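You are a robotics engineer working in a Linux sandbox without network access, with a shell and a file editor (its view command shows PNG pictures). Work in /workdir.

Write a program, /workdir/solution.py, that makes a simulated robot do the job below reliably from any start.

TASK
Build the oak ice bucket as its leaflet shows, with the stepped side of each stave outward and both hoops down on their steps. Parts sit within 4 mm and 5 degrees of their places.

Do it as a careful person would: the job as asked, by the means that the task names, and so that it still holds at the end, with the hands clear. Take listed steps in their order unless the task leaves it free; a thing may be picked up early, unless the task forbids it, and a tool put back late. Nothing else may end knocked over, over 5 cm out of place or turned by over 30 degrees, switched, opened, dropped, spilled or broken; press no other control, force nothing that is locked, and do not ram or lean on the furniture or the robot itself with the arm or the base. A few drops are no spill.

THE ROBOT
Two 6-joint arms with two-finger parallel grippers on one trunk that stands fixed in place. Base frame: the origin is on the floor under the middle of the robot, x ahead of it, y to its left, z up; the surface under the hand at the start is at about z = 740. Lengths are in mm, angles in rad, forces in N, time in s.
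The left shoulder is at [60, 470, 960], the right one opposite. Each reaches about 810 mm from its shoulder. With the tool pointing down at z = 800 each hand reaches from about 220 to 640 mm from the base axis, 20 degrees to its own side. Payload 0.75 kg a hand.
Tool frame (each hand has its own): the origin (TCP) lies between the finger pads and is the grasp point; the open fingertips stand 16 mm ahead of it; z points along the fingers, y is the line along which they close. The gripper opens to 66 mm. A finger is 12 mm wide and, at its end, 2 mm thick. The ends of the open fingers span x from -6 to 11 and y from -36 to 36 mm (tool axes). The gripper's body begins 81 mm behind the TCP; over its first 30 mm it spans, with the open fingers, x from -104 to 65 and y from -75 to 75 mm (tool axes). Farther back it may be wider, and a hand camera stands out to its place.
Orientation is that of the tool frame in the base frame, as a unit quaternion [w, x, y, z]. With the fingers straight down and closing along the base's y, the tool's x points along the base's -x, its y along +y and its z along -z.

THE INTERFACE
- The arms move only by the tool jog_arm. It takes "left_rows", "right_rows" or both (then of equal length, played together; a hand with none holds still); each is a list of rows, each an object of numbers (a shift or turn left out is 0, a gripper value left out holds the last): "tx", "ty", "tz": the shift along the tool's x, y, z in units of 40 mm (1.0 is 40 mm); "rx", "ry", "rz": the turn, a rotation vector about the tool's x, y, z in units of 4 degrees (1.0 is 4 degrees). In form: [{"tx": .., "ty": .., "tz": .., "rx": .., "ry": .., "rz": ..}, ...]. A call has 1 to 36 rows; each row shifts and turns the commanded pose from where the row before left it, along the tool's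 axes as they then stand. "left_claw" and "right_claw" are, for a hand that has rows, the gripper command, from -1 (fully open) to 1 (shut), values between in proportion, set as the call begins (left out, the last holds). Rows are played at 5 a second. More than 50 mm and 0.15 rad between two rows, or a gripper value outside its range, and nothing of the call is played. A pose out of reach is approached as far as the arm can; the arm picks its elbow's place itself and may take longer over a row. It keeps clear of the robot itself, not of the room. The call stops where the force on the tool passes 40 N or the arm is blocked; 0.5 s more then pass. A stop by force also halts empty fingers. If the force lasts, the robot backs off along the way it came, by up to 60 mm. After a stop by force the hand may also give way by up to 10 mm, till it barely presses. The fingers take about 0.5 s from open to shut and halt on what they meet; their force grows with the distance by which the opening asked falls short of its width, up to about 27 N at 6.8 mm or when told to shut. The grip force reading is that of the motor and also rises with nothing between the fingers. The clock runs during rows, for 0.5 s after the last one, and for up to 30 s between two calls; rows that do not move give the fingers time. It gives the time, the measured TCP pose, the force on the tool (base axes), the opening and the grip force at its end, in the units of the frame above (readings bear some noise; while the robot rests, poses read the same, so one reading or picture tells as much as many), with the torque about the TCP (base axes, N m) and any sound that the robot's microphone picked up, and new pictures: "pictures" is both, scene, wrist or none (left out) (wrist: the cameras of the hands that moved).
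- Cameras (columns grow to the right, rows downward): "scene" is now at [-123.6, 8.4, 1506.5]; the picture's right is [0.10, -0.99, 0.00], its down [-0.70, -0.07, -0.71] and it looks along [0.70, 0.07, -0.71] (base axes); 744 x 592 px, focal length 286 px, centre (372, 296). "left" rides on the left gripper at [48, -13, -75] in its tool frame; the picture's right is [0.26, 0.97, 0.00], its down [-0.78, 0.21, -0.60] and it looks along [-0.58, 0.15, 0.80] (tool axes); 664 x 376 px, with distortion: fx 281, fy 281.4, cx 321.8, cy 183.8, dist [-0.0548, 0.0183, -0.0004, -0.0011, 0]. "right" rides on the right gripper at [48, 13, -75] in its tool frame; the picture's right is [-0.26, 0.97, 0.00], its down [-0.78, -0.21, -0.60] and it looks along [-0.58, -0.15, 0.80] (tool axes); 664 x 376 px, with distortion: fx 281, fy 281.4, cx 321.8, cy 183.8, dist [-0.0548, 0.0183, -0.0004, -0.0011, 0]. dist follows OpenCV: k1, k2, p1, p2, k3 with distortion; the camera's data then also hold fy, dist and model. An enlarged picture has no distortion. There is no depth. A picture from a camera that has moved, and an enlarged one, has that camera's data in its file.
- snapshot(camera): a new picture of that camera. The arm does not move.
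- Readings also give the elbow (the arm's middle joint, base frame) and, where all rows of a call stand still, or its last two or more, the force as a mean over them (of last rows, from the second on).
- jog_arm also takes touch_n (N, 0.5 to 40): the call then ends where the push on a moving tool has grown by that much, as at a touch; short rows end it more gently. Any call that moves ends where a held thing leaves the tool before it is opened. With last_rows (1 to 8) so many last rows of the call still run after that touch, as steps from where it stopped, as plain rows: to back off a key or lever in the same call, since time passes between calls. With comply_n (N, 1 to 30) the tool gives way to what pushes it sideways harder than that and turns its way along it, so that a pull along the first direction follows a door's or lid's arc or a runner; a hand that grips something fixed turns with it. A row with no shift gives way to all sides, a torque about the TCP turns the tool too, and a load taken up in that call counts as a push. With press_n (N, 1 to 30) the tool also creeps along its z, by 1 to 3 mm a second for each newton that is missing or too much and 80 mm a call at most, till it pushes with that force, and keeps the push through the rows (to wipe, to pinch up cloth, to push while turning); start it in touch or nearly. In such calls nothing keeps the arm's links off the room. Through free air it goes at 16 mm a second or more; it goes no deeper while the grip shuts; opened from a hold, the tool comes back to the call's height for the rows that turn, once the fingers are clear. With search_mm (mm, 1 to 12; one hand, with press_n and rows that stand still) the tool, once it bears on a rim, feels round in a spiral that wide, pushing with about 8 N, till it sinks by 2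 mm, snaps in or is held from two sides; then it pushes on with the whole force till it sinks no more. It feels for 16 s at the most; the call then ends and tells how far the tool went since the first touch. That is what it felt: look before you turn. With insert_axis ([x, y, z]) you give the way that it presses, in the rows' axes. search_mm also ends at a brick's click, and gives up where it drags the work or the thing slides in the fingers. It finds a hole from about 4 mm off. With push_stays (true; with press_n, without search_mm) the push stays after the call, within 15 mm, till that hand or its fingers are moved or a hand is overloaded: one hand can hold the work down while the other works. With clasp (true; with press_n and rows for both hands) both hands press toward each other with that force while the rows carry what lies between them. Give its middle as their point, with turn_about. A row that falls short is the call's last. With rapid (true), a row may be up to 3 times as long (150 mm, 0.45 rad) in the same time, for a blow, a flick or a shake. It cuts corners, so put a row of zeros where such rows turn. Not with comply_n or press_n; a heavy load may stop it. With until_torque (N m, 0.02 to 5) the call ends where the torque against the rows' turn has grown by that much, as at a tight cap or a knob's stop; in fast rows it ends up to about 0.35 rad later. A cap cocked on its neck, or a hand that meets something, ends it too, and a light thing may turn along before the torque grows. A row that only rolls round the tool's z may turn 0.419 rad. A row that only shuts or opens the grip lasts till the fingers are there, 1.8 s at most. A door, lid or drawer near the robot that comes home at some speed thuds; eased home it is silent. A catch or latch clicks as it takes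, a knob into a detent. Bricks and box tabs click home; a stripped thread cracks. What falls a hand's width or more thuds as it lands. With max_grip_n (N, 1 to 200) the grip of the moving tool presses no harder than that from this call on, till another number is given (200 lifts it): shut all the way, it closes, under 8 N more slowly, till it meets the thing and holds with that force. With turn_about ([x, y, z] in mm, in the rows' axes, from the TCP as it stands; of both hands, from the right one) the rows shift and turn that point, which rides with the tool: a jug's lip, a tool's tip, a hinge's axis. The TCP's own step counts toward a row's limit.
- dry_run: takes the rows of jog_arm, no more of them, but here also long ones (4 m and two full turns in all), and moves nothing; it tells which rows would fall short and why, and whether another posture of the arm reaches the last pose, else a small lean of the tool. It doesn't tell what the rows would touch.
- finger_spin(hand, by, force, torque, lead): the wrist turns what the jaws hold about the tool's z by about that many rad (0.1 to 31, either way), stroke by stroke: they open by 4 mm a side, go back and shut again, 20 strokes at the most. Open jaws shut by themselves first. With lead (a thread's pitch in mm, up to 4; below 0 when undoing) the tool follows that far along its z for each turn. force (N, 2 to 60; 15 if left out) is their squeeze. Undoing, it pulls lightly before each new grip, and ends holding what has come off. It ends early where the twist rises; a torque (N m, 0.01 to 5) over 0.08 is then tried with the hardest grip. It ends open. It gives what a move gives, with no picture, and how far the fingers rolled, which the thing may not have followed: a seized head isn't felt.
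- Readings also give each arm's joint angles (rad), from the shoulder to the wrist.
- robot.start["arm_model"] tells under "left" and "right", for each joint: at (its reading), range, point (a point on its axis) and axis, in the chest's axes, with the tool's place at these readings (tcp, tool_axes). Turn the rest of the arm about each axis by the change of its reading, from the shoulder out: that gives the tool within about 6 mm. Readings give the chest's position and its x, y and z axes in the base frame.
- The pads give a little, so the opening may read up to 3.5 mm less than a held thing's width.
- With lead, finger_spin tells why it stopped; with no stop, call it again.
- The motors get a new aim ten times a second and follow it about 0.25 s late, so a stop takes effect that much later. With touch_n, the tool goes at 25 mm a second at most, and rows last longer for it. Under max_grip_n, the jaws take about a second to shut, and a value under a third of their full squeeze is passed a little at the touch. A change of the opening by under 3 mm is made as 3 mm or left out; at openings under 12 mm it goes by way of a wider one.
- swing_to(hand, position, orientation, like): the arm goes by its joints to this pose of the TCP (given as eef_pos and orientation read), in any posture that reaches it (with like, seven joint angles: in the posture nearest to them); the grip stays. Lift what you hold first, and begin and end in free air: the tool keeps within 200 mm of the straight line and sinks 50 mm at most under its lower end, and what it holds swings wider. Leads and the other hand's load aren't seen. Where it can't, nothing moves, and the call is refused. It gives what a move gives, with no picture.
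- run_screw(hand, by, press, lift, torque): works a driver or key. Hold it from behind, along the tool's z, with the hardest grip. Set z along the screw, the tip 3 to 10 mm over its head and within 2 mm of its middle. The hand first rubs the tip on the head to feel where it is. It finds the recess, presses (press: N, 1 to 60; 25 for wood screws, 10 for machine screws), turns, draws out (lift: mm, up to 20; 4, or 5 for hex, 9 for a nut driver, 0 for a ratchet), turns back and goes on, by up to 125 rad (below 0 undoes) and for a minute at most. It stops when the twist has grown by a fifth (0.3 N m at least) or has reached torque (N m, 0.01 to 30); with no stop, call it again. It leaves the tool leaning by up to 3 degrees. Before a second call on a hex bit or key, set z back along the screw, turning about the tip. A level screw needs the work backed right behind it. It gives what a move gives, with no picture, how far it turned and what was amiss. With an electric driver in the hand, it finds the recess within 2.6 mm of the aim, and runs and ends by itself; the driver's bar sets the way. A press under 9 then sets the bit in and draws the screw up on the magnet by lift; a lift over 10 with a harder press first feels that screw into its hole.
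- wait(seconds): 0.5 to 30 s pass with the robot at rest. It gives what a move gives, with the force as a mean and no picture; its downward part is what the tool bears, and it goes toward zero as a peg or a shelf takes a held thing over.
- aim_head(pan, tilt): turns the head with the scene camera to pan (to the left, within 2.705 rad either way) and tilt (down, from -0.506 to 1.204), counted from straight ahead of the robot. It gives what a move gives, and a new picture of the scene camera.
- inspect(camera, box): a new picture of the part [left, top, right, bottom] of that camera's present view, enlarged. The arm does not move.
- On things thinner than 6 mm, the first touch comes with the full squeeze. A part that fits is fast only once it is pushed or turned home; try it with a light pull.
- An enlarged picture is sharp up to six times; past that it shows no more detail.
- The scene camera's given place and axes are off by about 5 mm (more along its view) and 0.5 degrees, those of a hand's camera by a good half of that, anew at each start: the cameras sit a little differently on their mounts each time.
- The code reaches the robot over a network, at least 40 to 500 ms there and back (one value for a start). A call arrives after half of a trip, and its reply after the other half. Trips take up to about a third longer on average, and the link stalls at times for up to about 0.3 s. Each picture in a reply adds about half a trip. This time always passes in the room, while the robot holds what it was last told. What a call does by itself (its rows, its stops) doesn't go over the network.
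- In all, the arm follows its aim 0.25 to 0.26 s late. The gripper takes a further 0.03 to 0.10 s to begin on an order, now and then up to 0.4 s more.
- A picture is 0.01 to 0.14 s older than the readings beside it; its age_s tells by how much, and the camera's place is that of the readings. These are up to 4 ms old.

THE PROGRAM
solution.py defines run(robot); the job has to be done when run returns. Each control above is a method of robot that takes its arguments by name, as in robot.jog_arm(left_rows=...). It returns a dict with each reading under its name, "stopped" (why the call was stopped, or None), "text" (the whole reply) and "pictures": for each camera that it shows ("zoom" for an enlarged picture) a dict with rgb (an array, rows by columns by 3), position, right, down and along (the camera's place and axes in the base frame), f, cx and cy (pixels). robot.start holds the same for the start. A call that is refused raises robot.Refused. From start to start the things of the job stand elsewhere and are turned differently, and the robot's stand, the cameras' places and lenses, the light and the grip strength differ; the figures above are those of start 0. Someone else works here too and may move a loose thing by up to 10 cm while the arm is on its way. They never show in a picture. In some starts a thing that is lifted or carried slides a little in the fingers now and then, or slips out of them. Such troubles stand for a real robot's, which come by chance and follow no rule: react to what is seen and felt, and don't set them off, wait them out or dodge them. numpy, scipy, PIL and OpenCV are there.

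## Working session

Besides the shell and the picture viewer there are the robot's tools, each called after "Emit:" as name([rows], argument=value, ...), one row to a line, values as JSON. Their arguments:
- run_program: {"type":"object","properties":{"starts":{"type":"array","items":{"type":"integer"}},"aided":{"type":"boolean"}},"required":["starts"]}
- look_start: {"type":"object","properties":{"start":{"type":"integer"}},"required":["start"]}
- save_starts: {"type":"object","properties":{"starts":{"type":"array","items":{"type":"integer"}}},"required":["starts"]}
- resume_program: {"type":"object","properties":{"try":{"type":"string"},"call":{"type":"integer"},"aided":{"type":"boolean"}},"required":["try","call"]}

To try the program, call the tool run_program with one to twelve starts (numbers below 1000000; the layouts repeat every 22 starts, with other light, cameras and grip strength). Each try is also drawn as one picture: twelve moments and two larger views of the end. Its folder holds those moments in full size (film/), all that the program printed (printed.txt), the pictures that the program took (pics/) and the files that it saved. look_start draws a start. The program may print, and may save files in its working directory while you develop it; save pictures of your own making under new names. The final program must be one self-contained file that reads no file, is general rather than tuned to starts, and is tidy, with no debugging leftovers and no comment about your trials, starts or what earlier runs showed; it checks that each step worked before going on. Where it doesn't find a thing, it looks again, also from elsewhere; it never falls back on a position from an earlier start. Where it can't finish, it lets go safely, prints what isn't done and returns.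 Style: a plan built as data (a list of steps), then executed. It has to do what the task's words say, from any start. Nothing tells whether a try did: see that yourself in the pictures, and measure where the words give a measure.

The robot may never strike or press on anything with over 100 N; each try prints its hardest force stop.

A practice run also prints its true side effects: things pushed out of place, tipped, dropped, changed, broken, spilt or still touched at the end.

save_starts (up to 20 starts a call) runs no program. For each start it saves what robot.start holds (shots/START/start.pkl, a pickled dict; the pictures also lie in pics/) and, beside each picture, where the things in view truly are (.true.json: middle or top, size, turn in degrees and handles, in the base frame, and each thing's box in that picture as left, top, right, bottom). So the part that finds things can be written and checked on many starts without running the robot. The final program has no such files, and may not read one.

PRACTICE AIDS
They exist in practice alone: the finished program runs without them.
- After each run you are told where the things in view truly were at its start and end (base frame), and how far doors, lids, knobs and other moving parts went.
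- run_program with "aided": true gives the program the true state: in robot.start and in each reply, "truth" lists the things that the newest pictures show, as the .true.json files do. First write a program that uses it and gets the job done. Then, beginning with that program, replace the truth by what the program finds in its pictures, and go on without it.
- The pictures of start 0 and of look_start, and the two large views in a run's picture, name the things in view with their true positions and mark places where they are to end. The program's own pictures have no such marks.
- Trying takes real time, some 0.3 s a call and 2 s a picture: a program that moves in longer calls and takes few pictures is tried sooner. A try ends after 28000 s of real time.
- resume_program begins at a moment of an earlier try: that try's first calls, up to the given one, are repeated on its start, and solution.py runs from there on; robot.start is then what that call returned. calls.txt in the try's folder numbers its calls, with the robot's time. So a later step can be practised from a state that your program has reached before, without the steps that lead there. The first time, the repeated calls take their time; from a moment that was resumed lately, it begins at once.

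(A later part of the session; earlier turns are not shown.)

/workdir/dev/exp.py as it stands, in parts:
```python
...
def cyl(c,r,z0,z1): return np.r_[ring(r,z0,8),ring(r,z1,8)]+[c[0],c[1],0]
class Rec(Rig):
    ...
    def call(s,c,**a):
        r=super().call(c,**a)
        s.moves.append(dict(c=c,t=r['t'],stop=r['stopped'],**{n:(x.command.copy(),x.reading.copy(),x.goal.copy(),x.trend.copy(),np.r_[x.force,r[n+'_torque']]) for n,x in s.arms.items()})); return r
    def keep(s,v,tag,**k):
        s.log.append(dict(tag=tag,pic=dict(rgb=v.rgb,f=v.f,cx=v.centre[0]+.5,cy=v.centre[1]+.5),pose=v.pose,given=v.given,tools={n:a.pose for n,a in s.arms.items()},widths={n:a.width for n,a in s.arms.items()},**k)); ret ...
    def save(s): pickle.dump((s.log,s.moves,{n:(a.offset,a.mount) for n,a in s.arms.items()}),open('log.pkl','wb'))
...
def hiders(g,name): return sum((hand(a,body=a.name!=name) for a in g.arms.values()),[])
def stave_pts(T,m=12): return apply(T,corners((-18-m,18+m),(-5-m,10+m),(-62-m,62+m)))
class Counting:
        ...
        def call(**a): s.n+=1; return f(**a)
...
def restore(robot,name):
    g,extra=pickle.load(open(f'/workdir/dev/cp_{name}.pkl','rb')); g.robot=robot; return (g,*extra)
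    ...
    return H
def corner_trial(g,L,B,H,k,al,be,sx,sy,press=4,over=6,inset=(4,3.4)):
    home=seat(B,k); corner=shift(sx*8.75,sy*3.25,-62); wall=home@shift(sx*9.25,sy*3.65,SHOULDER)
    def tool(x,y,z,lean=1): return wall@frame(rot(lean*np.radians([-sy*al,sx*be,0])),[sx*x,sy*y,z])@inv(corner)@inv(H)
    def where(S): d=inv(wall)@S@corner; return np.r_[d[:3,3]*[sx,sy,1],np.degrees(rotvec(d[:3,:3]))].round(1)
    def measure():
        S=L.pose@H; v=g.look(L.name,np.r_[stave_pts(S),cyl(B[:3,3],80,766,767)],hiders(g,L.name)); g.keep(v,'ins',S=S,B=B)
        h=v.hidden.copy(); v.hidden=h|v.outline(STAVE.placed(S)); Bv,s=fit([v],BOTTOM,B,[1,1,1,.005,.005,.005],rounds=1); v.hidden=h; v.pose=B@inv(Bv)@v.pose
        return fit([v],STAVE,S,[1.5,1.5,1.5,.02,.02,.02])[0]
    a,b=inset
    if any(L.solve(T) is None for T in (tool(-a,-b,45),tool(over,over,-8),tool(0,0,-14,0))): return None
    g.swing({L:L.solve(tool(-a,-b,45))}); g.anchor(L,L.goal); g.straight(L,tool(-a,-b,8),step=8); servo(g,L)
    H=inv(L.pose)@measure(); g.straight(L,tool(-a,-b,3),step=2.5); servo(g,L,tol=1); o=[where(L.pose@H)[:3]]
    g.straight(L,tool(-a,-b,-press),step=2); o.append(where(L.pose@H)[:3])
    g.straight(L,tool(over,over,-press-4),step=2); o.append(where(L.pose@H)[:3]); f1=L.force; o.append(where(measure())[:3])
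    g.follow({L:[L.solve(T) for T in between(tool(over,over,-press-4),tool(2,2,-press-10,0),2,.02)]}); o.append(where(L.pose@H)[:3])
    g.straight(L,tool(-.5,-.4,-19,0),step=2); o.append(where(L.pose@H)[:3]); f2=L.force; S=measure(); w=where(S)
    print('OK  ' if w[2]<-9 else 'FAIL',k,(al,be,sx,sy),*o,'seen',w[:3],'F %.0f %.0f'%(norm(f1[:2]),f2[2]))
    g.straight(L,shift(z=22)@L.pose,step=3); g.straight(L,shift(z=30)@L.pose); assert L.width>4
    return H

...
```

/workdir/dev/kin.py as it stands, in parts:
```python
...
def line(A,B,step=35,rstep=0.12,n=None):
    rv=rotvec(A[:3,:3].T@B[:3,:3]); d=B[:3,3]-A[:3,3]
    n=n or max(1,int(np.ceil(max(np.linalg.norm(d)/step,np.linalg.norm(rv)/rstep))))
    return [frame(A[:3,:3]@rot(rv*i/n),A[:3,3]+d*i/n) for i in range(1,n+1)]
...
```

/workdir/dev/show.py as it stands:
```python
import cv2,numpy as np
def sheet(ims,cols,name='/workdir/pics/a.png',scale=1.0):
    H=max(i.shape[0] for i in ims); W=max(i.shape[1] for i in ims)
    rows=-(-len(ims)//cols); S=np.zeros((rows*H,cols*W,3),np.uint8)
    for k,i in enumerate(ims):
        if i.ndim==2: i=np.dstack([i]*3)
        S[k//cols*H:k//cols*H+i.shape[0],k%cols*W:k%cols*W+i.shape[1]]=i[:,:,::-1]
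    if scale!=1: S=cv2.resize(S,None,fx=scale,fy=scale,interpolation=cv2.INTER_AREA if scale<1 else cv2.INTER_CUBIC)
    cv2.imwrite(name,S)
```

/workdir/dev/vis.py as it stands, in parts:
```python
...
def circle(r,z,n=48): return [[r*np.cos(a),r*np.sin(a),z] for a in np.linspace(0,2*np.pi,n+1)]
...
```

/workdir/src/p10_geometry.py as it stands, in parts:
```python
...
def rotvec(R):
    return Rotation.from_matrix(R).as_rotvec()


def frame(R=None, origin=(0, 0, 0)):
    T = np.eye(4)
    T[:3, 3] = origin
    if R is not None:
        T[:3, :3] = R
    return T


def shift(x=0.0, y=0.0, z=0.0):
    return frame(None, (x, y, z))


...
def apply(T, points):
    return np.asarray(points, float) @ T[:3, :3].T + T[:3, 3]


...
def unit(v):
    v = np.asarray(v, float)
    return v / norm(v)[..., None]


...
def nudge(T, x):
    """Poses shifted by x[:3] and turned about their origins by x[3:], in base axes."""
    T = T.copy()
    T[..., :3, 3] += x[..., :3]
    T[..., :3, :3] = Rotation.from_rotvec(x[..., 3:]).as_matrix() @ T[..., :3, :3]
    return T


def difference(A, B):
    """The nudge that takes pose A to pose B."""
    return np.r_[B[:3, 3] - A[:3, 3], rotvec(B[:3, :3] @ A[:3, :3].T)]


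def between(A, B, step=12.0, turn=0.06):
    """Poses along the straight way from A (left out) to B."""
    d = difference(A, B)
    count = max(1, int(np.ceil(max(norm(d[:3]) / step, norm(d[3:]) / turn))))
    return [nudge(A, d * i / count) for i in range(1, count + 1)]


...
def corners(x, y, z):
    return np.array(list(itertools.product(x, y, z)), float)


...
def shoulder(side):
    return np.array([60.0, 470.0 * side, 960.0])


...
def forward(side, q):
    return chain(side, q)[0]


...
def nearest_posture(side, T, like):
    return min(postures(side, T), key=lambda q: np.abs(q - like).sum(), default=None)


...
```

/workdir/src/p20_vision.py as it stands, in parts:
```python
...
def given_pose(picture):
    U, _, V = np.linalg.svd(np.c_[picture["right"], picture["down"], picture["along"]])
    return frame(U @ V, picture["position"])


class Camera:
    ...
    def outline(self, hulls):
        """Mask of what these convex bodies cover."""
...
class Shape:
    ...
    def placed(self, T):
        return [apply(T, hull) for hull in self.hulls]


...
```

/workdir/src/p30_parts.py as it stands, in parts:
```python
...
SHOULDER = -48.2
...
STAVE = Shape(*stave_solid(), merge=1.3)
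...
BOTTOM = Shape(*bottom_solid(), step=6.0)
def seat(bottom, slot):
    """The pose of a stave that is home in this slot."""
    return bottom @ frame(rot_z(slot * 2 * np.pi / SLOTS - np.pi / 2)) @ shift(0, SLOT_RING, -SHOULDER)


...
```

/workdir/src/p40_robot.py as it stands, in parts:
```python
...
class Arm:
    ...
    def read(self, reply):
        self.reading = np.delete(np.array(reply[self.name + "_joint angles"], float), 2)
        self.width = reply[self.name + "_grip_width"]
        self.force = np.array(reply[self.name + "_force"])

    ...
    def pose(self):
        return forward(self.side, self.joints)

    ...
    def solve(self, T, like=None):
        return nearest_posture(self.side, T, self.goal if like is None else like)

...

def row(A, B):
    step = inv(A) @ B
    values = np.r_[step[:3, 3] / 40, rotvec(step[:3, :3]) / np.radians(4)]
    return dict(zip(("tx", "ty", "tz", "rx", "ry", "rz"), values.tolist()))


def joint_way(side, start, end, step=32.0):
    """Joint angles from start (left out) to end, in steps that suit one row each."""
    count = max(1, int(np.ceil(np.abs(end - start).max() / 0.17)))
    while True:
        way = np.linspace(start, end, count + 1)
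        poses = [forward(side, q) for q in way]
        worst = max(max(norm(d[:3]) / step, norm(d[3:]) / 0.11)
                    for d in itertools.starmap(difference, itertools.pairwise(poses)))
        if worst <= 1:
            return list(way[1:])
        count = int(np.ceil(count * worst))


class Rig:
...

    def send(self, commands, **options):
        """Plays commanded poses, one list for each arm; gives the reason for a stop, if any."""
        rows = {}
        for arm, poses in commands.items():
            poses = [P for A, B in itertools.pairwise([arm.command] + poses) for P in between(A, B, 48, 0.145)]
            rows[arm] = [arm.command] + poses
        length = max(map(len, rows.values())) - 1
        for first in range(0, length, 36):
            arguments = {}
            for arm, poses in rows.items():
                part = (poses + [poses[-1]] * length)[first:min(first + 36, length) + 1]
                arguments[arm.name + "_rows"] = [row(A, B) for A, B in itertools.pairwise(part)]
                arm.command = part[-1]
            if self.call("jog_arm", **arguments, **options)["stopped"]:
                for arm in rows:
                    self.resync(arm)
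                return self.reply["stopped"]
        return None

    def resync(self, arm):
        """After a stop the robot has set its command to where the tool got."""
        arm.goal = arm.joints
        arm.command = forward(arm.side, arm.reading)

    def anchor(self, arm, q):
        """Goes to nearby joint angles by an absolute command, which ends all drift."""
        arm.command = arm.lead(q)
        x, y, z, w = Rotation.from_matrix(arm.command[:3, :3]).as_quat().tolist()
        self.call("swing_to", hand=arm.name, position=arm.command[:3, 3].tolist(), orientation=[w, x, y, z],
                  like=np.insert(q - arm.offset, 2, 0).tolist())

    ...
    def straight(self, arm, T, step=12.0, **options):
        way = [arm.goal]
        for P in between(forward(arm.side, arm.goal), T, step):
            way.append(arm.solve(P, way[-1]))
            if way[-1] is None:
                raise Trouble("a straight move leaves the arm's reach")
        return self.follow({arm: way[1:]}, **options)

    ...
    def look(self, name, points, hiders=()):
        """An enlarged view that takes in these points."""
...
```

Emit:
resume_program(try="010_start12", call=58)

```text
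start 12: the program ran to its end; ended at 237 s after 113 calls; force stops 0; side effects: bu stave2 is still touched; picture: runs/012_start12/film.png
truly, at the start (base frame, mm): bucket bottom middle [383.0, 40.0, 753.0], turned 118.0 degrees; oak stave middle [374.0, 220.0, 771.0], turned 70.0 degrees; oak stave middle [383.0, 296.0, 812.0], turned -90.0 degrees; oak stave middle [496.0, 379.0, 753.0], turned -175.0 degrees; oak stave middle [356.0, 454.0, 746.0], turned -151.0 degrees; oak stave middle [277.0, 351.0, 746.0], turned -95.0 degrees; oak stave middle [457.0, 296.0, 812.0], turned -90.0 degrees; oak stave middle [491.0, 290.0, 809.0], turned -163.0 degrees; oak stave middle [440.0, 261.0, 809.0], turned -78.0 degrees; oak stave middle [467.0, 359.0, 771.0], turned -87.0 degrees; oak stave middle [531.0, 225.0, 771.0], turned -95.0 degrees; oak stave middle [581.0, 149.0, 747.0], turned 120.0 degrees; oak stave middle [533.0, 188.0, 812.0], turned -89.0 degrees; black hoop middle [537.0, -190.0, 757.0], turned -90.0 degrees; brass hoop middle [355.0, -346.0, 757.0], turned -78.0 degrees; steel liner middle [509.0, -351.0, 802.0], turned 4.0 degrees
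truly, at the end (base frame, mm): bucket bottom middle [383.0, 40.0, 753.0], turned 118.0 degrees; oak stave middle [374.0, 220.0, 771.0], turned 70.0 degrees; oak stave middle [319.0, 61.0, 875.0], turned -121.0 degrees; oak stave middle [496.0, 379.0, 753.0], turned -175.0 degrees; oak stave middle [356.0, 454.0, 746.0], turned -151.0 degrees; oak stave middle [277.0, 351.0, 746.0], turned -95.0 degrees; oak stave middle [457.0, 296.0, 812.0], turned -90.0 degrees; oak stave middle [440.0, 261.0, 809.0], turned -78.0 degrees; oak stave middle [467.0, 359.0, 771.0], turned -87.0 degrees; oak stave middle [531.0, 225.0, 771.0], turned -95.0 degrees; oak stave middle [581.0, 149.0, 747.0], turned 120.0 degrees; oak stave middle [533.0, 188.0, 812.0], turned -89.0 degrees; black hoop middle [537.0, -190.0, 757.0], turned -90.0 degrees; brass hoop middle [355.0, -346.0, 757.0], turned -78.0 degrees; steel liner middle [509.0, -351.0, 802.0], turned 4.0 degrees; bucket lid middle [325.0, -150.0, 769.0], turned 87.0 degrees
```

```bash
cd /workdir/dev; python -c "
from dbg import *
from p40_robot import *
q0,D=pickle.load(open('../runs/012_start12/d.pkl','rb'))
tip=lambda q:apply(forward(1,q),[0,0,110])
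for t,c,q,p,f in D:
    if t!='ramp': print(t,np.degrees(c-p),tip(p)-tip(c),np.degrees(q-p))
im=np.full((620,1500,3),255,np.uint8); R=[d for d in D if d[0]=='ramp']
for j in range(6):
    o=np.array([250+500*(j%3),155+310*(j//3)]); P=lambda a,b:tuple(np.int32(o+np.degrees([a,-b])*70))
    for g in range(-2,3): cv2.line(im,P(np.radians(g),-.035),P(np.radians(g),.035),(220,)*3); cv2.line(im,P(-.045,np.radians(g)),P(.045,np.radians(g)),(220,)*3)
    m=np.mean([d[1][j] for d in R]); m2=np.mean([d[3][j] for d in R])
    for n,(a,b) in enumerate(zip(R,R[1:])):
        cv2.line(im,P(a[1][j]-m,a[3][j]-m2),P(b[1][j]-m,b[3][j]-m2),[(255,0,0),(0,150,0),(0,0,255)][(n>=9)+(n>=25)],2); cv2.circle(im,P(b[1][j]-m,b[2][j]-m2),2,(0,0,0),-1)
    cv2.putText(im,'j%d bias %.2f'%(j,np.degrees(m-m2)),tuple(o-[200,120]),0,.6,(0,0,0))
sheet([im],1)
"
```

```text
rep [ 0.02 -0.43 -0.06 -0.04 -0.32 -0.02] [-1.79  2.55 -3.92] [-0.02  0.07 -0.13  0.   -0.03 -0.01]
stay [ 0.02 -0.43 -0.06 -0.04 -0.32 -0.02] [-1.79  2.55 -3.92] [-0.02  0.07 -0.13  0.   -0.03 -0.01]
rep [ 0.02 -0.52  0.24 -0.04 -0.52  0.01] [-1.36  2.02 -3.12] [-0.02 -0.02  0.    0.01 -0.11  0.02]
stay [ 0.02 -0.52  0.24 -0.04 -0.52  0.01] [-1.37  2.03 -3.12] [-0.02 -0.02  0.    0.   -0.11  0.02]
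rep [ 0.1  -0.55  0.37 -0.04 -0.59  0.13] [-0.69  2.08 -2.8 ] [-0.06  0.06 -0.11 -0.   -0.06  0.03]
stay [ 0.1  -0.55  0.37 -0.04 -0.59  0.13] [-0.69  2.08 -2.8 ] [-0.06  0.06 -0.11 -0.   -0.06  0.03]
rep [ 0.1  -0.54  0.24 -0.04 -0.56  0.13] [-1.05  2.61 -3.35] [-0.06  0.07 -0.   -0.   -0.04  0.03]
stay [ 0.1  -0.54  0.24 -0.04 -0.56  0.13] [-1.05  2.61 -3.35] [-0.06  0.07 -0.   -0.   -0.04  0.03]
dither [ 0.13 -1.3  -0.19 -0.02 -0.14  0.08] [ -2.01   4.8  -11.93] [-0.02  0.11 -0.03  0.03 -0.02 -0.03]
dither [-0.03 -1.04 -0.32  0.13 -0.14 -0.01] [ -2.54   4.62 -10.37] [-0.01  0.03  0.02 -0.06 -0.13 -0.  ]
dither [ 0.01 -0.92 -0.84  0.12 -0.08  0.02] [ -3.89   7.14 -12.02] [ 0.03  0.09 -0.11 -0.06 -0.06  0.03]
dither [-0.12 -1.33 -0.15  0.19 -0.27 -0.06] [ -3.07   4.6  -11.92] [ 0.02  0.08  0.01  0.   -0.08  0.  ]
dither [ 0.03 -1.37 -0.28  0.17 -0.13  0.29] [ -2.26   5.4  -12.91] [ 0.05  0.04 -0.06 -0.02 -0.12  0.06]
```

View /workdir/pics/a.png

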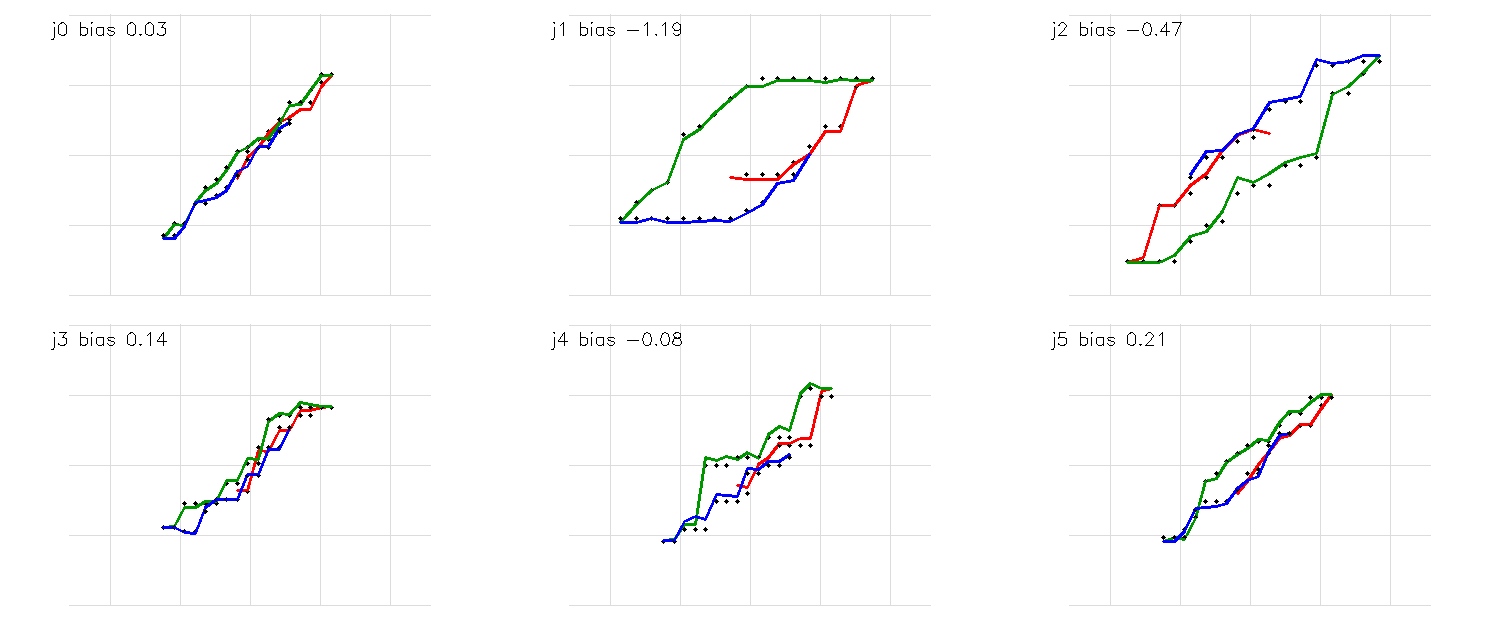

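```bash
cd /workdir && cat > solution.py <<'EOF'
import sys; sys.path.insert(0,'/workdir/dev')
from exp import *
def run(robot):
    g,B,H=restore(robot,'a'); L=g.left; D=[]
    q0=L.solve(shift(z=60)@seat(B,5)@inv(H)); g.swing({L:q0}); g.anchor(L,q0); q0=nearest_posture(1,L.command,q0); r=np.radians
    def note(tag,q):
        C=given_pose(robot.snapshot(camera='left')['pictures']['left']); D.append((tag,q,L.reading.copy(),nearest_posture(1,C@inv(L.given_mount),q0),g.reply['t']))
    def swing(q):
        L.command=forward(1,q); x,y,z,w=Rotation.from_matrix(L.command[:3,:3]).as_quat().tolist()
        g.call('swing_to',hand='left',position=L.command[:3,3].tolist(),orientation=[w,x,y,z],like=np.insert(q,2,0).tolist())
    q=q0.copy()
    for d in [1]*10+[-1]*16+[1]*12:
        q=q+r(.15)*d*np.array([1,1.5,-1.5,1,1,1]); swing(q); note('ramp',q)
    swing(q0); P=forward(1,q0); u=unit((P[:3,3]-shoulder(1))*[1,1,0]); rng=np.random.default_rng(0)
    for start in ([0,0,25],-8*u+[0,0,20]):
      for i in range(9):
        T=shift(*rng.normal(size=2)*1.5,0)@P; A=shift(*start)@T; g.send({L:[A]*2}); g.send({L:between(A,T,3)+[T]*2}); note('peck',nearest_posture(1,T,q0))
    pickle.dump((q0,D),open('d.pkl','wb'))
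EOF
cat > dev/plotramp.py <<'EOF'
from dbg import *
from p40_robot import *
q0,D=pickle.load(open(sys.argv[1],'rb'))
tip=lambda q:apply(forward(1,q),[0,0,110])
for t,c,q,p,f in D:
    if t!='ramp': print(t,np.degrees(c-p),tip(p)-tip(c))
im=np.full((620,1500,3),255,np.uint8); R=[d for d in D if d[0]=='ramp']
for j in range(6):
    o=np.array([250+500*(j%3),155+310*(j//3)]); P=lambda a,b:tuple(np.int32(o+np.degrees([a,-b])*70))
    for g in range(-2,3): cv2.line(im,P(np.radians(g),-.035),P(np.radians(g),.035),(220,)*3); cv2.line(im,P(-.045,np.radians(g)),P(.045,np.radians(g)),(220,)*3)
    m=np.mean([d[1][j] for d in R]); m2=np.mean([d[3][j] for d in R])
    for n,(a,b) in enumerate(zip(R,R[1:])):
        cv2.line(im,P(a[1][j]-m,a[3][j]-m2),P(b[1][j]-m,b[3][j]-m2),[(255,0,0),(0,150,0),(0,0,255)][(n>=9)+(n>=25)],2)
    cv2.putText(im,'j%d bias %.2f'%(j,np.degrees(m-m2)),tuple(o-[200,120]),0,.6,(0,0,0))
sheet([im],1,scale=.7)
EOF
```

```text
(no output)
```

Emit:
resume_program(try="010_start12", call=58)

```text
start 12: the program ran to its end; ended at 241 s after 133 calls; force stops 0; side effects: bu stave2 is still touched; picture: runs/013_start12/film.png
truly, at the start (base frame, mm): bucket bottom middle [383.0, 40.0, 753.0], turned 118.0 degrees; oak stave middle [374.0, 220.0, 771.0], turned 70.0 degrees; oak stave middle [383.0, 296.0, 812.0], turned -90.0 degrees; oak stave middle [496.0, 379.0, 753.0], turned -175.0 degrees; oak stave middle [356.0, 454.0, 746.0], turned -151.0 degrees; oak stave middle [277.0, 351.0, 746.0], turned -95.0 degrees; oak stave middle [457.0, 296.0, 812.0], turned -90.0 degrees; oak stave middle [491.0, 290.0, 809.0], turned -163.0 degrees; oak stave middle [440.0, 261.0, 809.0], turned -78.0 degrees; oak stave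 middle [467.0, 359.0, 771.0], turned -87.0 degrees; oak stave middle [531.0, 225.0, 771.0], turned -95.0 degrees; oak stave middle [581.0, 149.0, 747.0], turned 120.0 degrees; oak stave middle [533.0, 188.0, 812.0], turned -89.0 degrees; black hoop middle [537.0, -190.0, 757.0], turned -90.0 degrees; brass hoop middle [355.0, -346.0, 757.0], turned -78.0 degrees; steel liner middle [509.0, -351.0, 802.0], turned 4.0 degrees
truly, at the end (base frame, mm): bucket bottom middle [383.0, 40.0, 753.0], turned 118.0 degrees; oak stave middle [374.0, 220.0, 771.0], turned 70.0 degrees; oak stave middle [330.0, 70.0, 881.0], turned -121.0 degrees; oak stave middle [496.0, 379.0, 753.0], turned -175.0 degrees; oak stave middle [356.0, 454.0, 746.0], turned -151.0 degrees; oak stave middle [277.0, 351.0, 746.0], turned -95.0 degrees; oak stave middle [457.0, 296.0, 812.0], turned -90.0 degrees; oak stave middle [440.0, 261.0, 809.0], turned -78.0 degrees; oak stave middle [467.0, 359.0, 771.0], turned -87.0 degrees; oak stave middle [531.0, 225.0, 771.0], turned -95.0 degrees; oak stave middle [581.0, 149.0, 747.0], turned 120.0 degrees; oak stave middle [533.0, 188.0, 812.0], turned -89.0 degrees; black hoop middle [537.0, -190.0, 757.0], turned -90.0 degrees; brass hoop middle [355.0, -346.0, 757.0], turned -78.0 degrees; steel liner middle [509.0, -351.0, 802.0], turned 4.0 degrees; bucket lid middle [325.0, -150.0, 769.0], turned 87.0 degrees
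```

```bash
cd /workdir/dev; python plotramp.py ../runs/013_start12/d.pkl
```

```text
peck [-0.07 -1.02 -0.11  0.03 -0.29 -0.05] [-2.92  3.63 -9.17]
peck [-0.03 -1.01  0.12  0.04 -0.28  0.04] [-1.8   2.55 -7.95]
peck [ 0.11 -1.24  0.02  0.06 -0.27  0.18] [ -1.36   4.25 -10.32]
peck [ 0.16 -1.07 -0.01  0.04 -0.28  0.19] [-1.01  4.26 -9.04]
peck [ 0.32 -0.89 -0.22  0.04 -0.15  0.44] [ 0.01  5.28 -8.7 ]
peck [ 0.24 -1.16 -0.22  0.06 -0.08  0.28] [ -0.67   5.14 -10.9 ]
peck [ 0.42 -1.22 -0.02  0.03 -0.13  0.49] [  0.97   5.16 -10.34]
peck [ 0.3  -0.86  0.07  0.03 -0.25  0.38] [ 0.66  3.92 -6.88]
peck [ 0.38 -0.87 -0.05  0.03 -0.23  0.39] [ 0.73  4.91 -7.64]
peck [ 0.38 -0.5  -0.33  0.04 -0.11  0.36] [ 0.6   5.22 -5.94]
peck [ 0.42 -0.46 -0.29  0.05 -0.06  0.41] [ 1.27  4.89 -5.38]
peck [ 0.53 -0.44 -0.57  0.03 -0.04  0.59] [ 1.04  6.74 -6.59]
peck [ 0.37 -0.49 -0.82  0.05 -0.02  0.37] [-0.95  7.4  -8.33]
peck [ 0.54 -0.56 -0.71  0.04 -0.07  0.64] [ 0.42  7.97 -8.34]
peck [ 0.38 -0.58 -0.43  0.04 -0.05  0.48] [ 0.29  5.6  -7.1 ]
peck [ 0.53 -0.5  -0.42  0.05 -0.16  0.63] [ 1.22  6.61 -6.32]
peck [ 0.47 -0.41 -0.54  0.02 -0.06  0.46] [ 0.7   6.31 -6.16]
peck [ 0.43 -0.35 -0.77  0.03  0.1   0.42] [ 0.12  6.55 -6.88]
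```

View /workdir/pics/a.png

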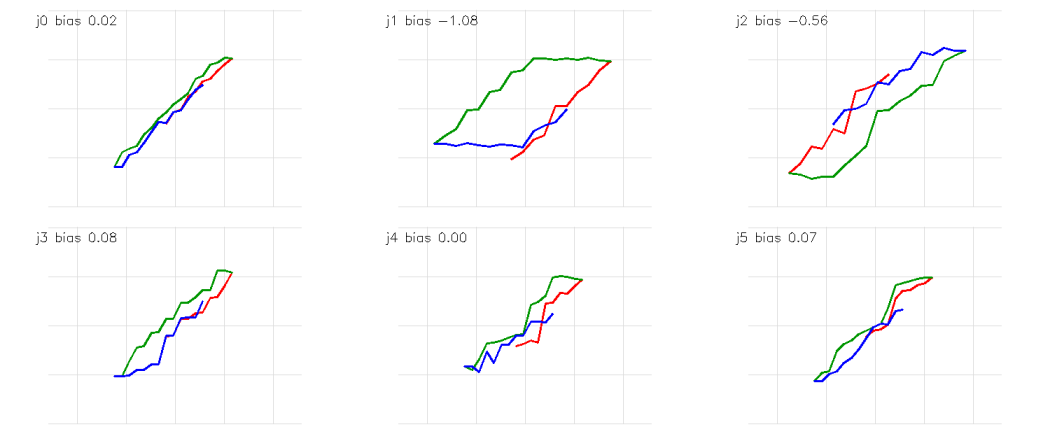

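```bash
cd /workdir
python - <<'EOF'
s=open('src/p40_robot.py').read()
a=s.index("def row(A, B):"); b=s.index("def joint_way")
s=s[:a]+'''def row(A, B):
    """The row from pose A toward pose B, rounded as the robot takes it, and the pose it leads to."""
    step = inv(A) @ B
    values = np.r_[step[:3, 3] / 40, rotvec(step[:3, :3]) / np.radians(4)].round(2)
    return (dict(zip(("tx", "ty", "tz", "rx", "ry", "rz"), values.tolist())),
            A @ frame(rot(values[3:] * np.radians(4)), values[:3] * 40))


'''+s[b:]
a=s.index("        rows = {}\n"); b=s.index("    def resync")
s=s[:a]+'''        ways = {arm: [P for A, B in itertools.pairwise([arm.command] + poses) for P in between(A, B, 48, 0.145)]
                for arm, poses in commands.items()}
        length = max(map(len, ways.values())) + settle
        for first in range(0, length, 36):
            rows = {arm.name + "_rows": [] for arm in ways}
            for arm, way in ways.items():
                for n in range(first, min(first + 36, length)):
                    values, arm.command = row(arm.command, way[min(n, len(way) - 1)])
                    rows[arm.name + "_rows"].append(values)
            if self.call("jog_arm", **rows, **options)["stopped"]:
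                for arm in ways:
                    self.resync(arm)
                return self.reply["stopped"]
        return None

'''+s[b:]
s=s.replace("def send(self, commands, **options):","def send(self, commands, settle=2, **options):")
open('src/p40_robot.py','w').write(s)
s=open('dev/exp.py').read()
s=s[:s.index('def corner_trial')]+'''
def peck_trial(g,L,B,H,k,al,be,sx,sy,tries=6):
    home=seat(B,k); tipf=shift(z=-62); mouth=home@shift(z=SHOULDER); rng=np.random.default_rng(k)
    lean=frame(rot(np.radians([-sy*al,sx*be,0]))); low=-apply(lean,corners((-8.75,8.75),(-3.25,3.25),(0,)))[:,2].min()
    aimx=sx*8.75*(np.sin(np.radians(be))*np.tan(np.radians(be)))
    def tool(z,l=lean): return mouth@shift(aimx,0,z+low)@l@inv(tipf)@inv(H)
    def measure(S):
        v=g.look(L.name,np.r_[stave_pts(S),cyl(B[:3,3],80,766,767)],hiders(g,L.name)); g.keep(v,'ins',S=S,B=B); tool_=v.pose@inv(L.mount); S=tool_@H
        h=v.hidden.copy(); v.hidden=h|v.outline(STAVE.placed(S)); Bv,s=fit([v],BOTTOM,B,[1,1,1,.005,.005,.005],rounds=1); v.hidden=h
        S=fit([v],STAVE,S,[1,1,1,.01,.01,.01])[0]
        return B@inv(Bv)@S,inv(tool_)@S
    def err(S): return (inv(mouth)@S@tipf)[:3,3]-[aimx,0,low]
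    if any(L.solve(T) is None or L.solve(T)[2]>2.8 for T in (tool(45),tool(-14,np.eye(4)))): print('unreachable',k); return H
    g.swing({L:L.solve(tool(60))}); g.anchor(L,L.goal); g.straight(L,tool(35),step=6); t0=g.reply['t']
    S,H=measure(L.pose@H); d=difference(S@inv(H),tool(35)); C=nudge(L.command,d); C=shift(z=-32)@C
    side=unit(np.cross(UP,C[:3,3]-shoulder(L.side))); print(k,(al,be),end=' '); n=0
    for it in range(14):
        A=shift(*side*3+[0,0,22])@C; g.send({L:[A,A]+between(A,shift(z=12)@C,3)+between(shift(z=12)@C,C,2)})
        S,H=measure(L.pose@H); e=err(S); print(e.round(1),end='')
        ok=abs(e[0])<.45+.05*be and abs(e[1])<.4 and e[2]<5
        if ok:
            z0=L.pose[2,3]; D=shift(z=-e[2]-7)@C; g.send({L:between(C,D,1.5)}); sunk=z0-L.pose[2,3]-e[2]; print(' push %.1f'%sunk,end=' '); n+=1
            if sunk<3:
                w=mouth[:3,:3]; g.send({L:[shift(*w@[r*np.cos(a),r*np.sin(a),0])@D for a,r in zip(np.arange(17)*np.pi/4,[1,2,2,2,3,3,3,3,4,4,4,4,4,4,3,2,0])]}); sunk=z0-L.pose[2,3]-e[2]; print('wiggle %.1f'%sunk,end=' ')
            if sunk>=3:
                E=shift(z=-12)@mouth@inv(lean)@inv(mouth)@D; g.send({L:between(D,E,2,.02)}); S,_=measure(L.pose@H); print('HOME',(inv(home)@S)[:3,3].round(1),L.force,end=' '); g.send({L:between(E,shift(z=40)@E,3)}); break
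            g.send({L:between(D,A,4)},settle=0)
        C=shift(*mouth[:3,:3]@(-(e-[0,0,3])*[.8,.8,.6]))@C
    print('%.0fs'%(g.reply['t']-t0)); L.goal=L.joints; g.straight(L,shift(z=30)@L.pose); assert L.width>4
    return H
'''
open('dev/exp.py','w').write(s)
EOF
cat > solution.py <<'EOF'
import sys; sys.path.insert(0,'/workdir/dev')
from exp import *
def run(robot):
    g,B,H=restore(robot,'a'); L=g.left
    try:
        for n,k in enumerate([3,5,7,4,6,8,5,3]):
            H=peck_trial(g,L,B,H,k,0,(0,7)[n%2],(1,1,-1,-1)[n%4],1)
    finally: g.save()
EOF
```

```text
(no output)
```

Emit:
resume_program(try="010_start12", call=58)

```text
start 12: the program ran to its end; ended at 391 s after 136 calls; force stops 0; side effects: bu stave2 is still touched; picture: runs/014_start12/film.png
truly, at the start (base frame, mm): bucket bottom middle [383.0, 40.0, 753.0], turned 118.0 degrees; oak stave middle [374.0, 220.0, 771.0], turned 70.0 degrees; oak stave middle [383.0, 296.0, 812.0], turned -90.0 degrees; oak stave middle [496.0, 379.0, 753.0], turned -175.0 degrees; oak stave middle [356.0, 454.0, 746.0], turned -151.0 degrees; oak stave middle [277.0, 351.0, 746.0], turned -95.0 degrees; oak stave middle [457.0, 296.0, 812.0], turned -90.0 degrees; oak stave middle [491.0, 290.0, 809.0], turned -163.0 degrees; oak stave middle [440.0, 261.0, 809.0], turned -78.0 degrees; oak stave middle [467.0, 359.0, 771.0], turned -87.0 degrees; oak stave middle [531.0, 225.0, 771.0], turned -95.0 degrees; oak stave middle [581.0, 149.0, 747.0], turned 120.0 degrees; oak stave middle [533.0, 188.0, 812.0], turned -89.0 degrees; black hoop middle [537.0, -190.0, 757.0], turned -90.0 degrees; brass hoop middle [355.0, -346.0, 757.0], turned -78.0 degrees; steel liner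 middle [509.0, -351.0, 802.0], turned 4.0 degrees
truly, at the end (base frame, mm): bucket bottom middle [383.0, 40.0, 753.0], turned 118.0 degrees; oak stave middle [374.0, 220.0, 771.0], turned 70.0 degrees; oak stave middle [384.0, 106.0, 872.0], turned 179.0 degrees; oak stave middle [496.0, 379.0, 753.0], turned -175.0 degrees; oak stave middle [356.0, 454.0, 746.0], turned -151.0 degrees; oak stave middle [277.0, 351.0, 746.0], turned -95.0 degrees; oak stave middle [457.0, 296.0, 812.0], turned -90.0 degrees; oak stave middle [491.0, 290.0, 809.0], turned -163.0 degrees; oak stave middle [440.0, 261.0, 809.0], turned -78.0 degrees; oak stave middle [467.0, 359.0, 771.0], turned -87.0 degrees; oak stave middle [531.0, 225.0, 771.0], turned -95.0 degrees; oak stave middle [533.0, 188.0, 812.0], turned -89.0 degrees; black hoop middle [537.0, -190.0, 757.0], turned -90.0 degrees; brass hoop middle [355.0, -346.0, 757.0], turned -78.0 degrees; steel liner middle [509.0, -351.0, 802.0], turned 4.0 degrees; bucket lid middle [325.0, -150.0, 769.0], turned 87.0 degrees
3 (0, 0) [ 0.1 -0.3  3.6] push 5.9 HOME [ 0.3 -0.7  2.2] [ 1.9 -1.8 12.2] 13s
5 (0, 7) [ 3.7 -1.5  2.3][1.3 0.8 1.6][-0.8 -0.8  3.8][1.2 1.8 1.2][ 0.8 -1.4  4.6][-0.9 -0.3  3.4][-0.6  1.2  2. ][-0.  -0.9  3.9][ 0.4 -0.1  2.2] push 6.4 HOME [-1.7 -0.9  1.3] [-3.3  6.9  9.7] 44s
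7 (0, 0) [ 2.2 -1.2  1.3][-0.4 -0.5  3.6][-0.3  0.2  3.2] push 6.5 HOME [-1.3 -0.1  1.1] [ 2.6 -3.6 10.7] 21s
4 (0, 7) [-0.9 -0.4  4.5][-0.6  0.5  3. ][-0.1  1.4  2.8][-0.  -0.3  2.4] push 5.9 HOME [ 0.6 -0.4  2.2] [-6.1  6.   9.3] 26s
6 (0, 0) [ 1.7 -0.2  1.6][ 0.2 -0.9  2.7][-0.4  0.1  3.5] push 7.3 HOME [-1.3 -1.4  0.9] [ 2.6 -2.2 13.4] 21s
8 (0, 7) [-0.1 -1.5  4.1][-0.9  0.4  2.8][ 1.9 -0.2  1.5][-1.3  0.1  3.7][ 0.6 -0.   1.6] push 5.0 HOME [0.7 0.3 1.1] [-6.8 12.3  5.6] 29s
5 (0, 0) [ 1.  -1.2  5.3][ 0.2 -0.1  3.6] push 7.5 HOME [ 0.7 -1.4  1.5] [ 0.5 -1.1 11.9] 17s
3 (0, 7) [ 0.9  0.7 -0.3][ 0.9  0.2 -0.4][-0.3  0.6  0.1][ 0.2 -0.4  4. ][ 0.3 -0.1  1.9] push 7.1 HOME [-1.8 -0.1  1.1] [-6.1  6.5  4.4] 30s
```

```bash
cd /workdir; ls -la src dev runs | head -80; wc -l src/*.py dev/*.py
```

```text
dev:
total 3008
drwxr-xr-x 3 agent agent    4096 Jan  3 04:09 .
drwxr-xr-x 8 agent agent    4096 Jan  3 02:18 ..
drwxr-xr-x 2 agent agent    4096 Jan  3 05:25 __pycache__
-rw-r--r-- 1 agent agent   92269 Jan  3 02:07 cal.pkl
-rw-r--r-- 1 agent agent    1092 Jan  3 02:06 cal.py
-rw-r--r-- 1 agent agent    1807 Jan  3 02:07 cal2.py
-rw-r--r-- 1 agent agent    2250 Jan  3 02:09 cal3.py
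-rw-r--r-- 1 agent agent   49019 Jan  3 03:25 cal4.pkl
-rw-r--r-- 1 agent agent    3015 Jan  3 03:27 cal4.py
-rw-r--r-- 1 agent agent 2830006 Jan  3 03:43 cp_a.pkl
-rw-r--r-- 1 agent agent    1429 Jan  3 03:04 dbg.py
-rw-r--r-- 1 agent agent    7613 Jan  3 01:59 det.py
-rw-r--r-- 1 agent agent     865 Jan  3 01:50 edge0.py
-rw-r--r-- 1 agent agent    7669 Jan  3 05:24 exp.py
-rw-r--r-- 1 agent agent    3676 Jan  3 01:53 geom.py
-rw-r--r-- 1 agent agent    1351 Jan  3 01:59 geom2.py
-rw-r--r-- 1 agent agent    4914 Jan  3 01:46 kin.py
-rw-r--r-- 1 agent agent     902 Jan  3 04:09 plotramp.py
-rw-r--r-- 1 agent agent     512 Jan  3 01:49 show.py
-rw-r--r-- 1 agent agent     456 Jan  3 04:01 stiff.py
-rw-r--r-- 1 agent agent     417 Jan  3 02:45 t2.py
-rw-r--r-- 1 agent agent     952 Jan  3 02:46 t3.py
-rw-r--r-- 1 agent agent     330 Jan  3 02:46 t_bottom.py
-rw-r--r-- 1 agent agent   10650 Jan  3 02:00 vis.py

runs:
total 76
drwxr-xr-x 19 agent agent 4096 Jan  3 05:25 .
drwxr-xr-x  8 agent agent 4096 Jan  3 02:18 ..
drwxr-xr-x  3 agent agent 4096 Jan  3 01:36 002_start1
drwxr-xr-x  4 agent agent 4096 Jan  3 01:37 003_start0
drwxr-xr-x  4 agent agent 4096 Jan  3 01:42 004_start0
drwxr-xr-x  4 agent agent 4096 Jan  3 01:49 005_start0
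drwxr-xr-x  4 agent agent 4096 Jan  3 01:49 005_start1
drwxr-xr-x  4 agent agent 4096 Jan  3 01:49 005_start2
drwxr-xr-x  4 agent agent 4096 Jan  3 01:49 005_start3
drwxr-xr-x  4 agent agent 4096 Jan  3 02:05 006_start13
drwxr-xr-x  4 agent agent 4096 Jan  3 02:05 006_start9
drwxr-xr-x  4 agent agent 4096 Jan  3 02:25 007_start8
drwxr-xr-x  4 agent agent 4096 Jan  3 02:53 008_start12
drwxr-xr-x  4 agent agent 4096 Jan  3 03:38 009_start12
drwxr-xr-x  4 agent agent 4096 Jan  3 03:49 010_start12
drwxr-xr-x  4 agent agent 4096 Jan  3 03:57 011_start12
drwxr-xr-x  4 agent agent 4096 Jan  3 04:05 012_start12
drwxr-xr-x  4 agent agent 4096 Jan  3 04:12 013_start12
drwxr-xr-x  4 agent agent 4096 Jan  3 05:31 014_start12

src:
total 56
drwxr-xr-x 3 agent agent  4096 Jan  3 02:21 .
drwxr-xr-x 8 agent agent  4096 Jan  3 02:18 ..
drwxr-xr-x 2 agent agent  4096 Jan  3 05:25 __pycache__
-rw-r--r-- 1 agent agent  5463 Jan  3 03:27 p10_geometry.py
-rw-r--r-- 1 agent agent 13172 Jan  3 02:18 p20_vision.py
-rw-r--r-- 1 agent agent  5749 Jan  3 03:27 p30_parts.py
-rw-r--r-- 1 agent agent  9640 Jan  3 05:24 p40_robot.py
  174 src/p10_geometry.py
  271 src/p20_vision.py
  120 src/p30_parts.py
  217 src/p40_robot.py
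   15 dev/cal.py
   22 dev/cal2.py
   30 dev/cal3.py
   44 dev/cal4.py
   22 dev/dbg.py
  107 dev/det.py
   18 dev/edge0.py
  103 dev/exp.py
   51 dev/geom.py
   19 dev/geom2.py
   91 dev/kin.py
   15 dev/plotramp.py
    9 dev/show.py
    9 dev/stiff.py
   10 dev/t2.py
   15 dev/t3.py
    6 dev/t_bottom.py
  151 dev/vis.py
 1519 total
```

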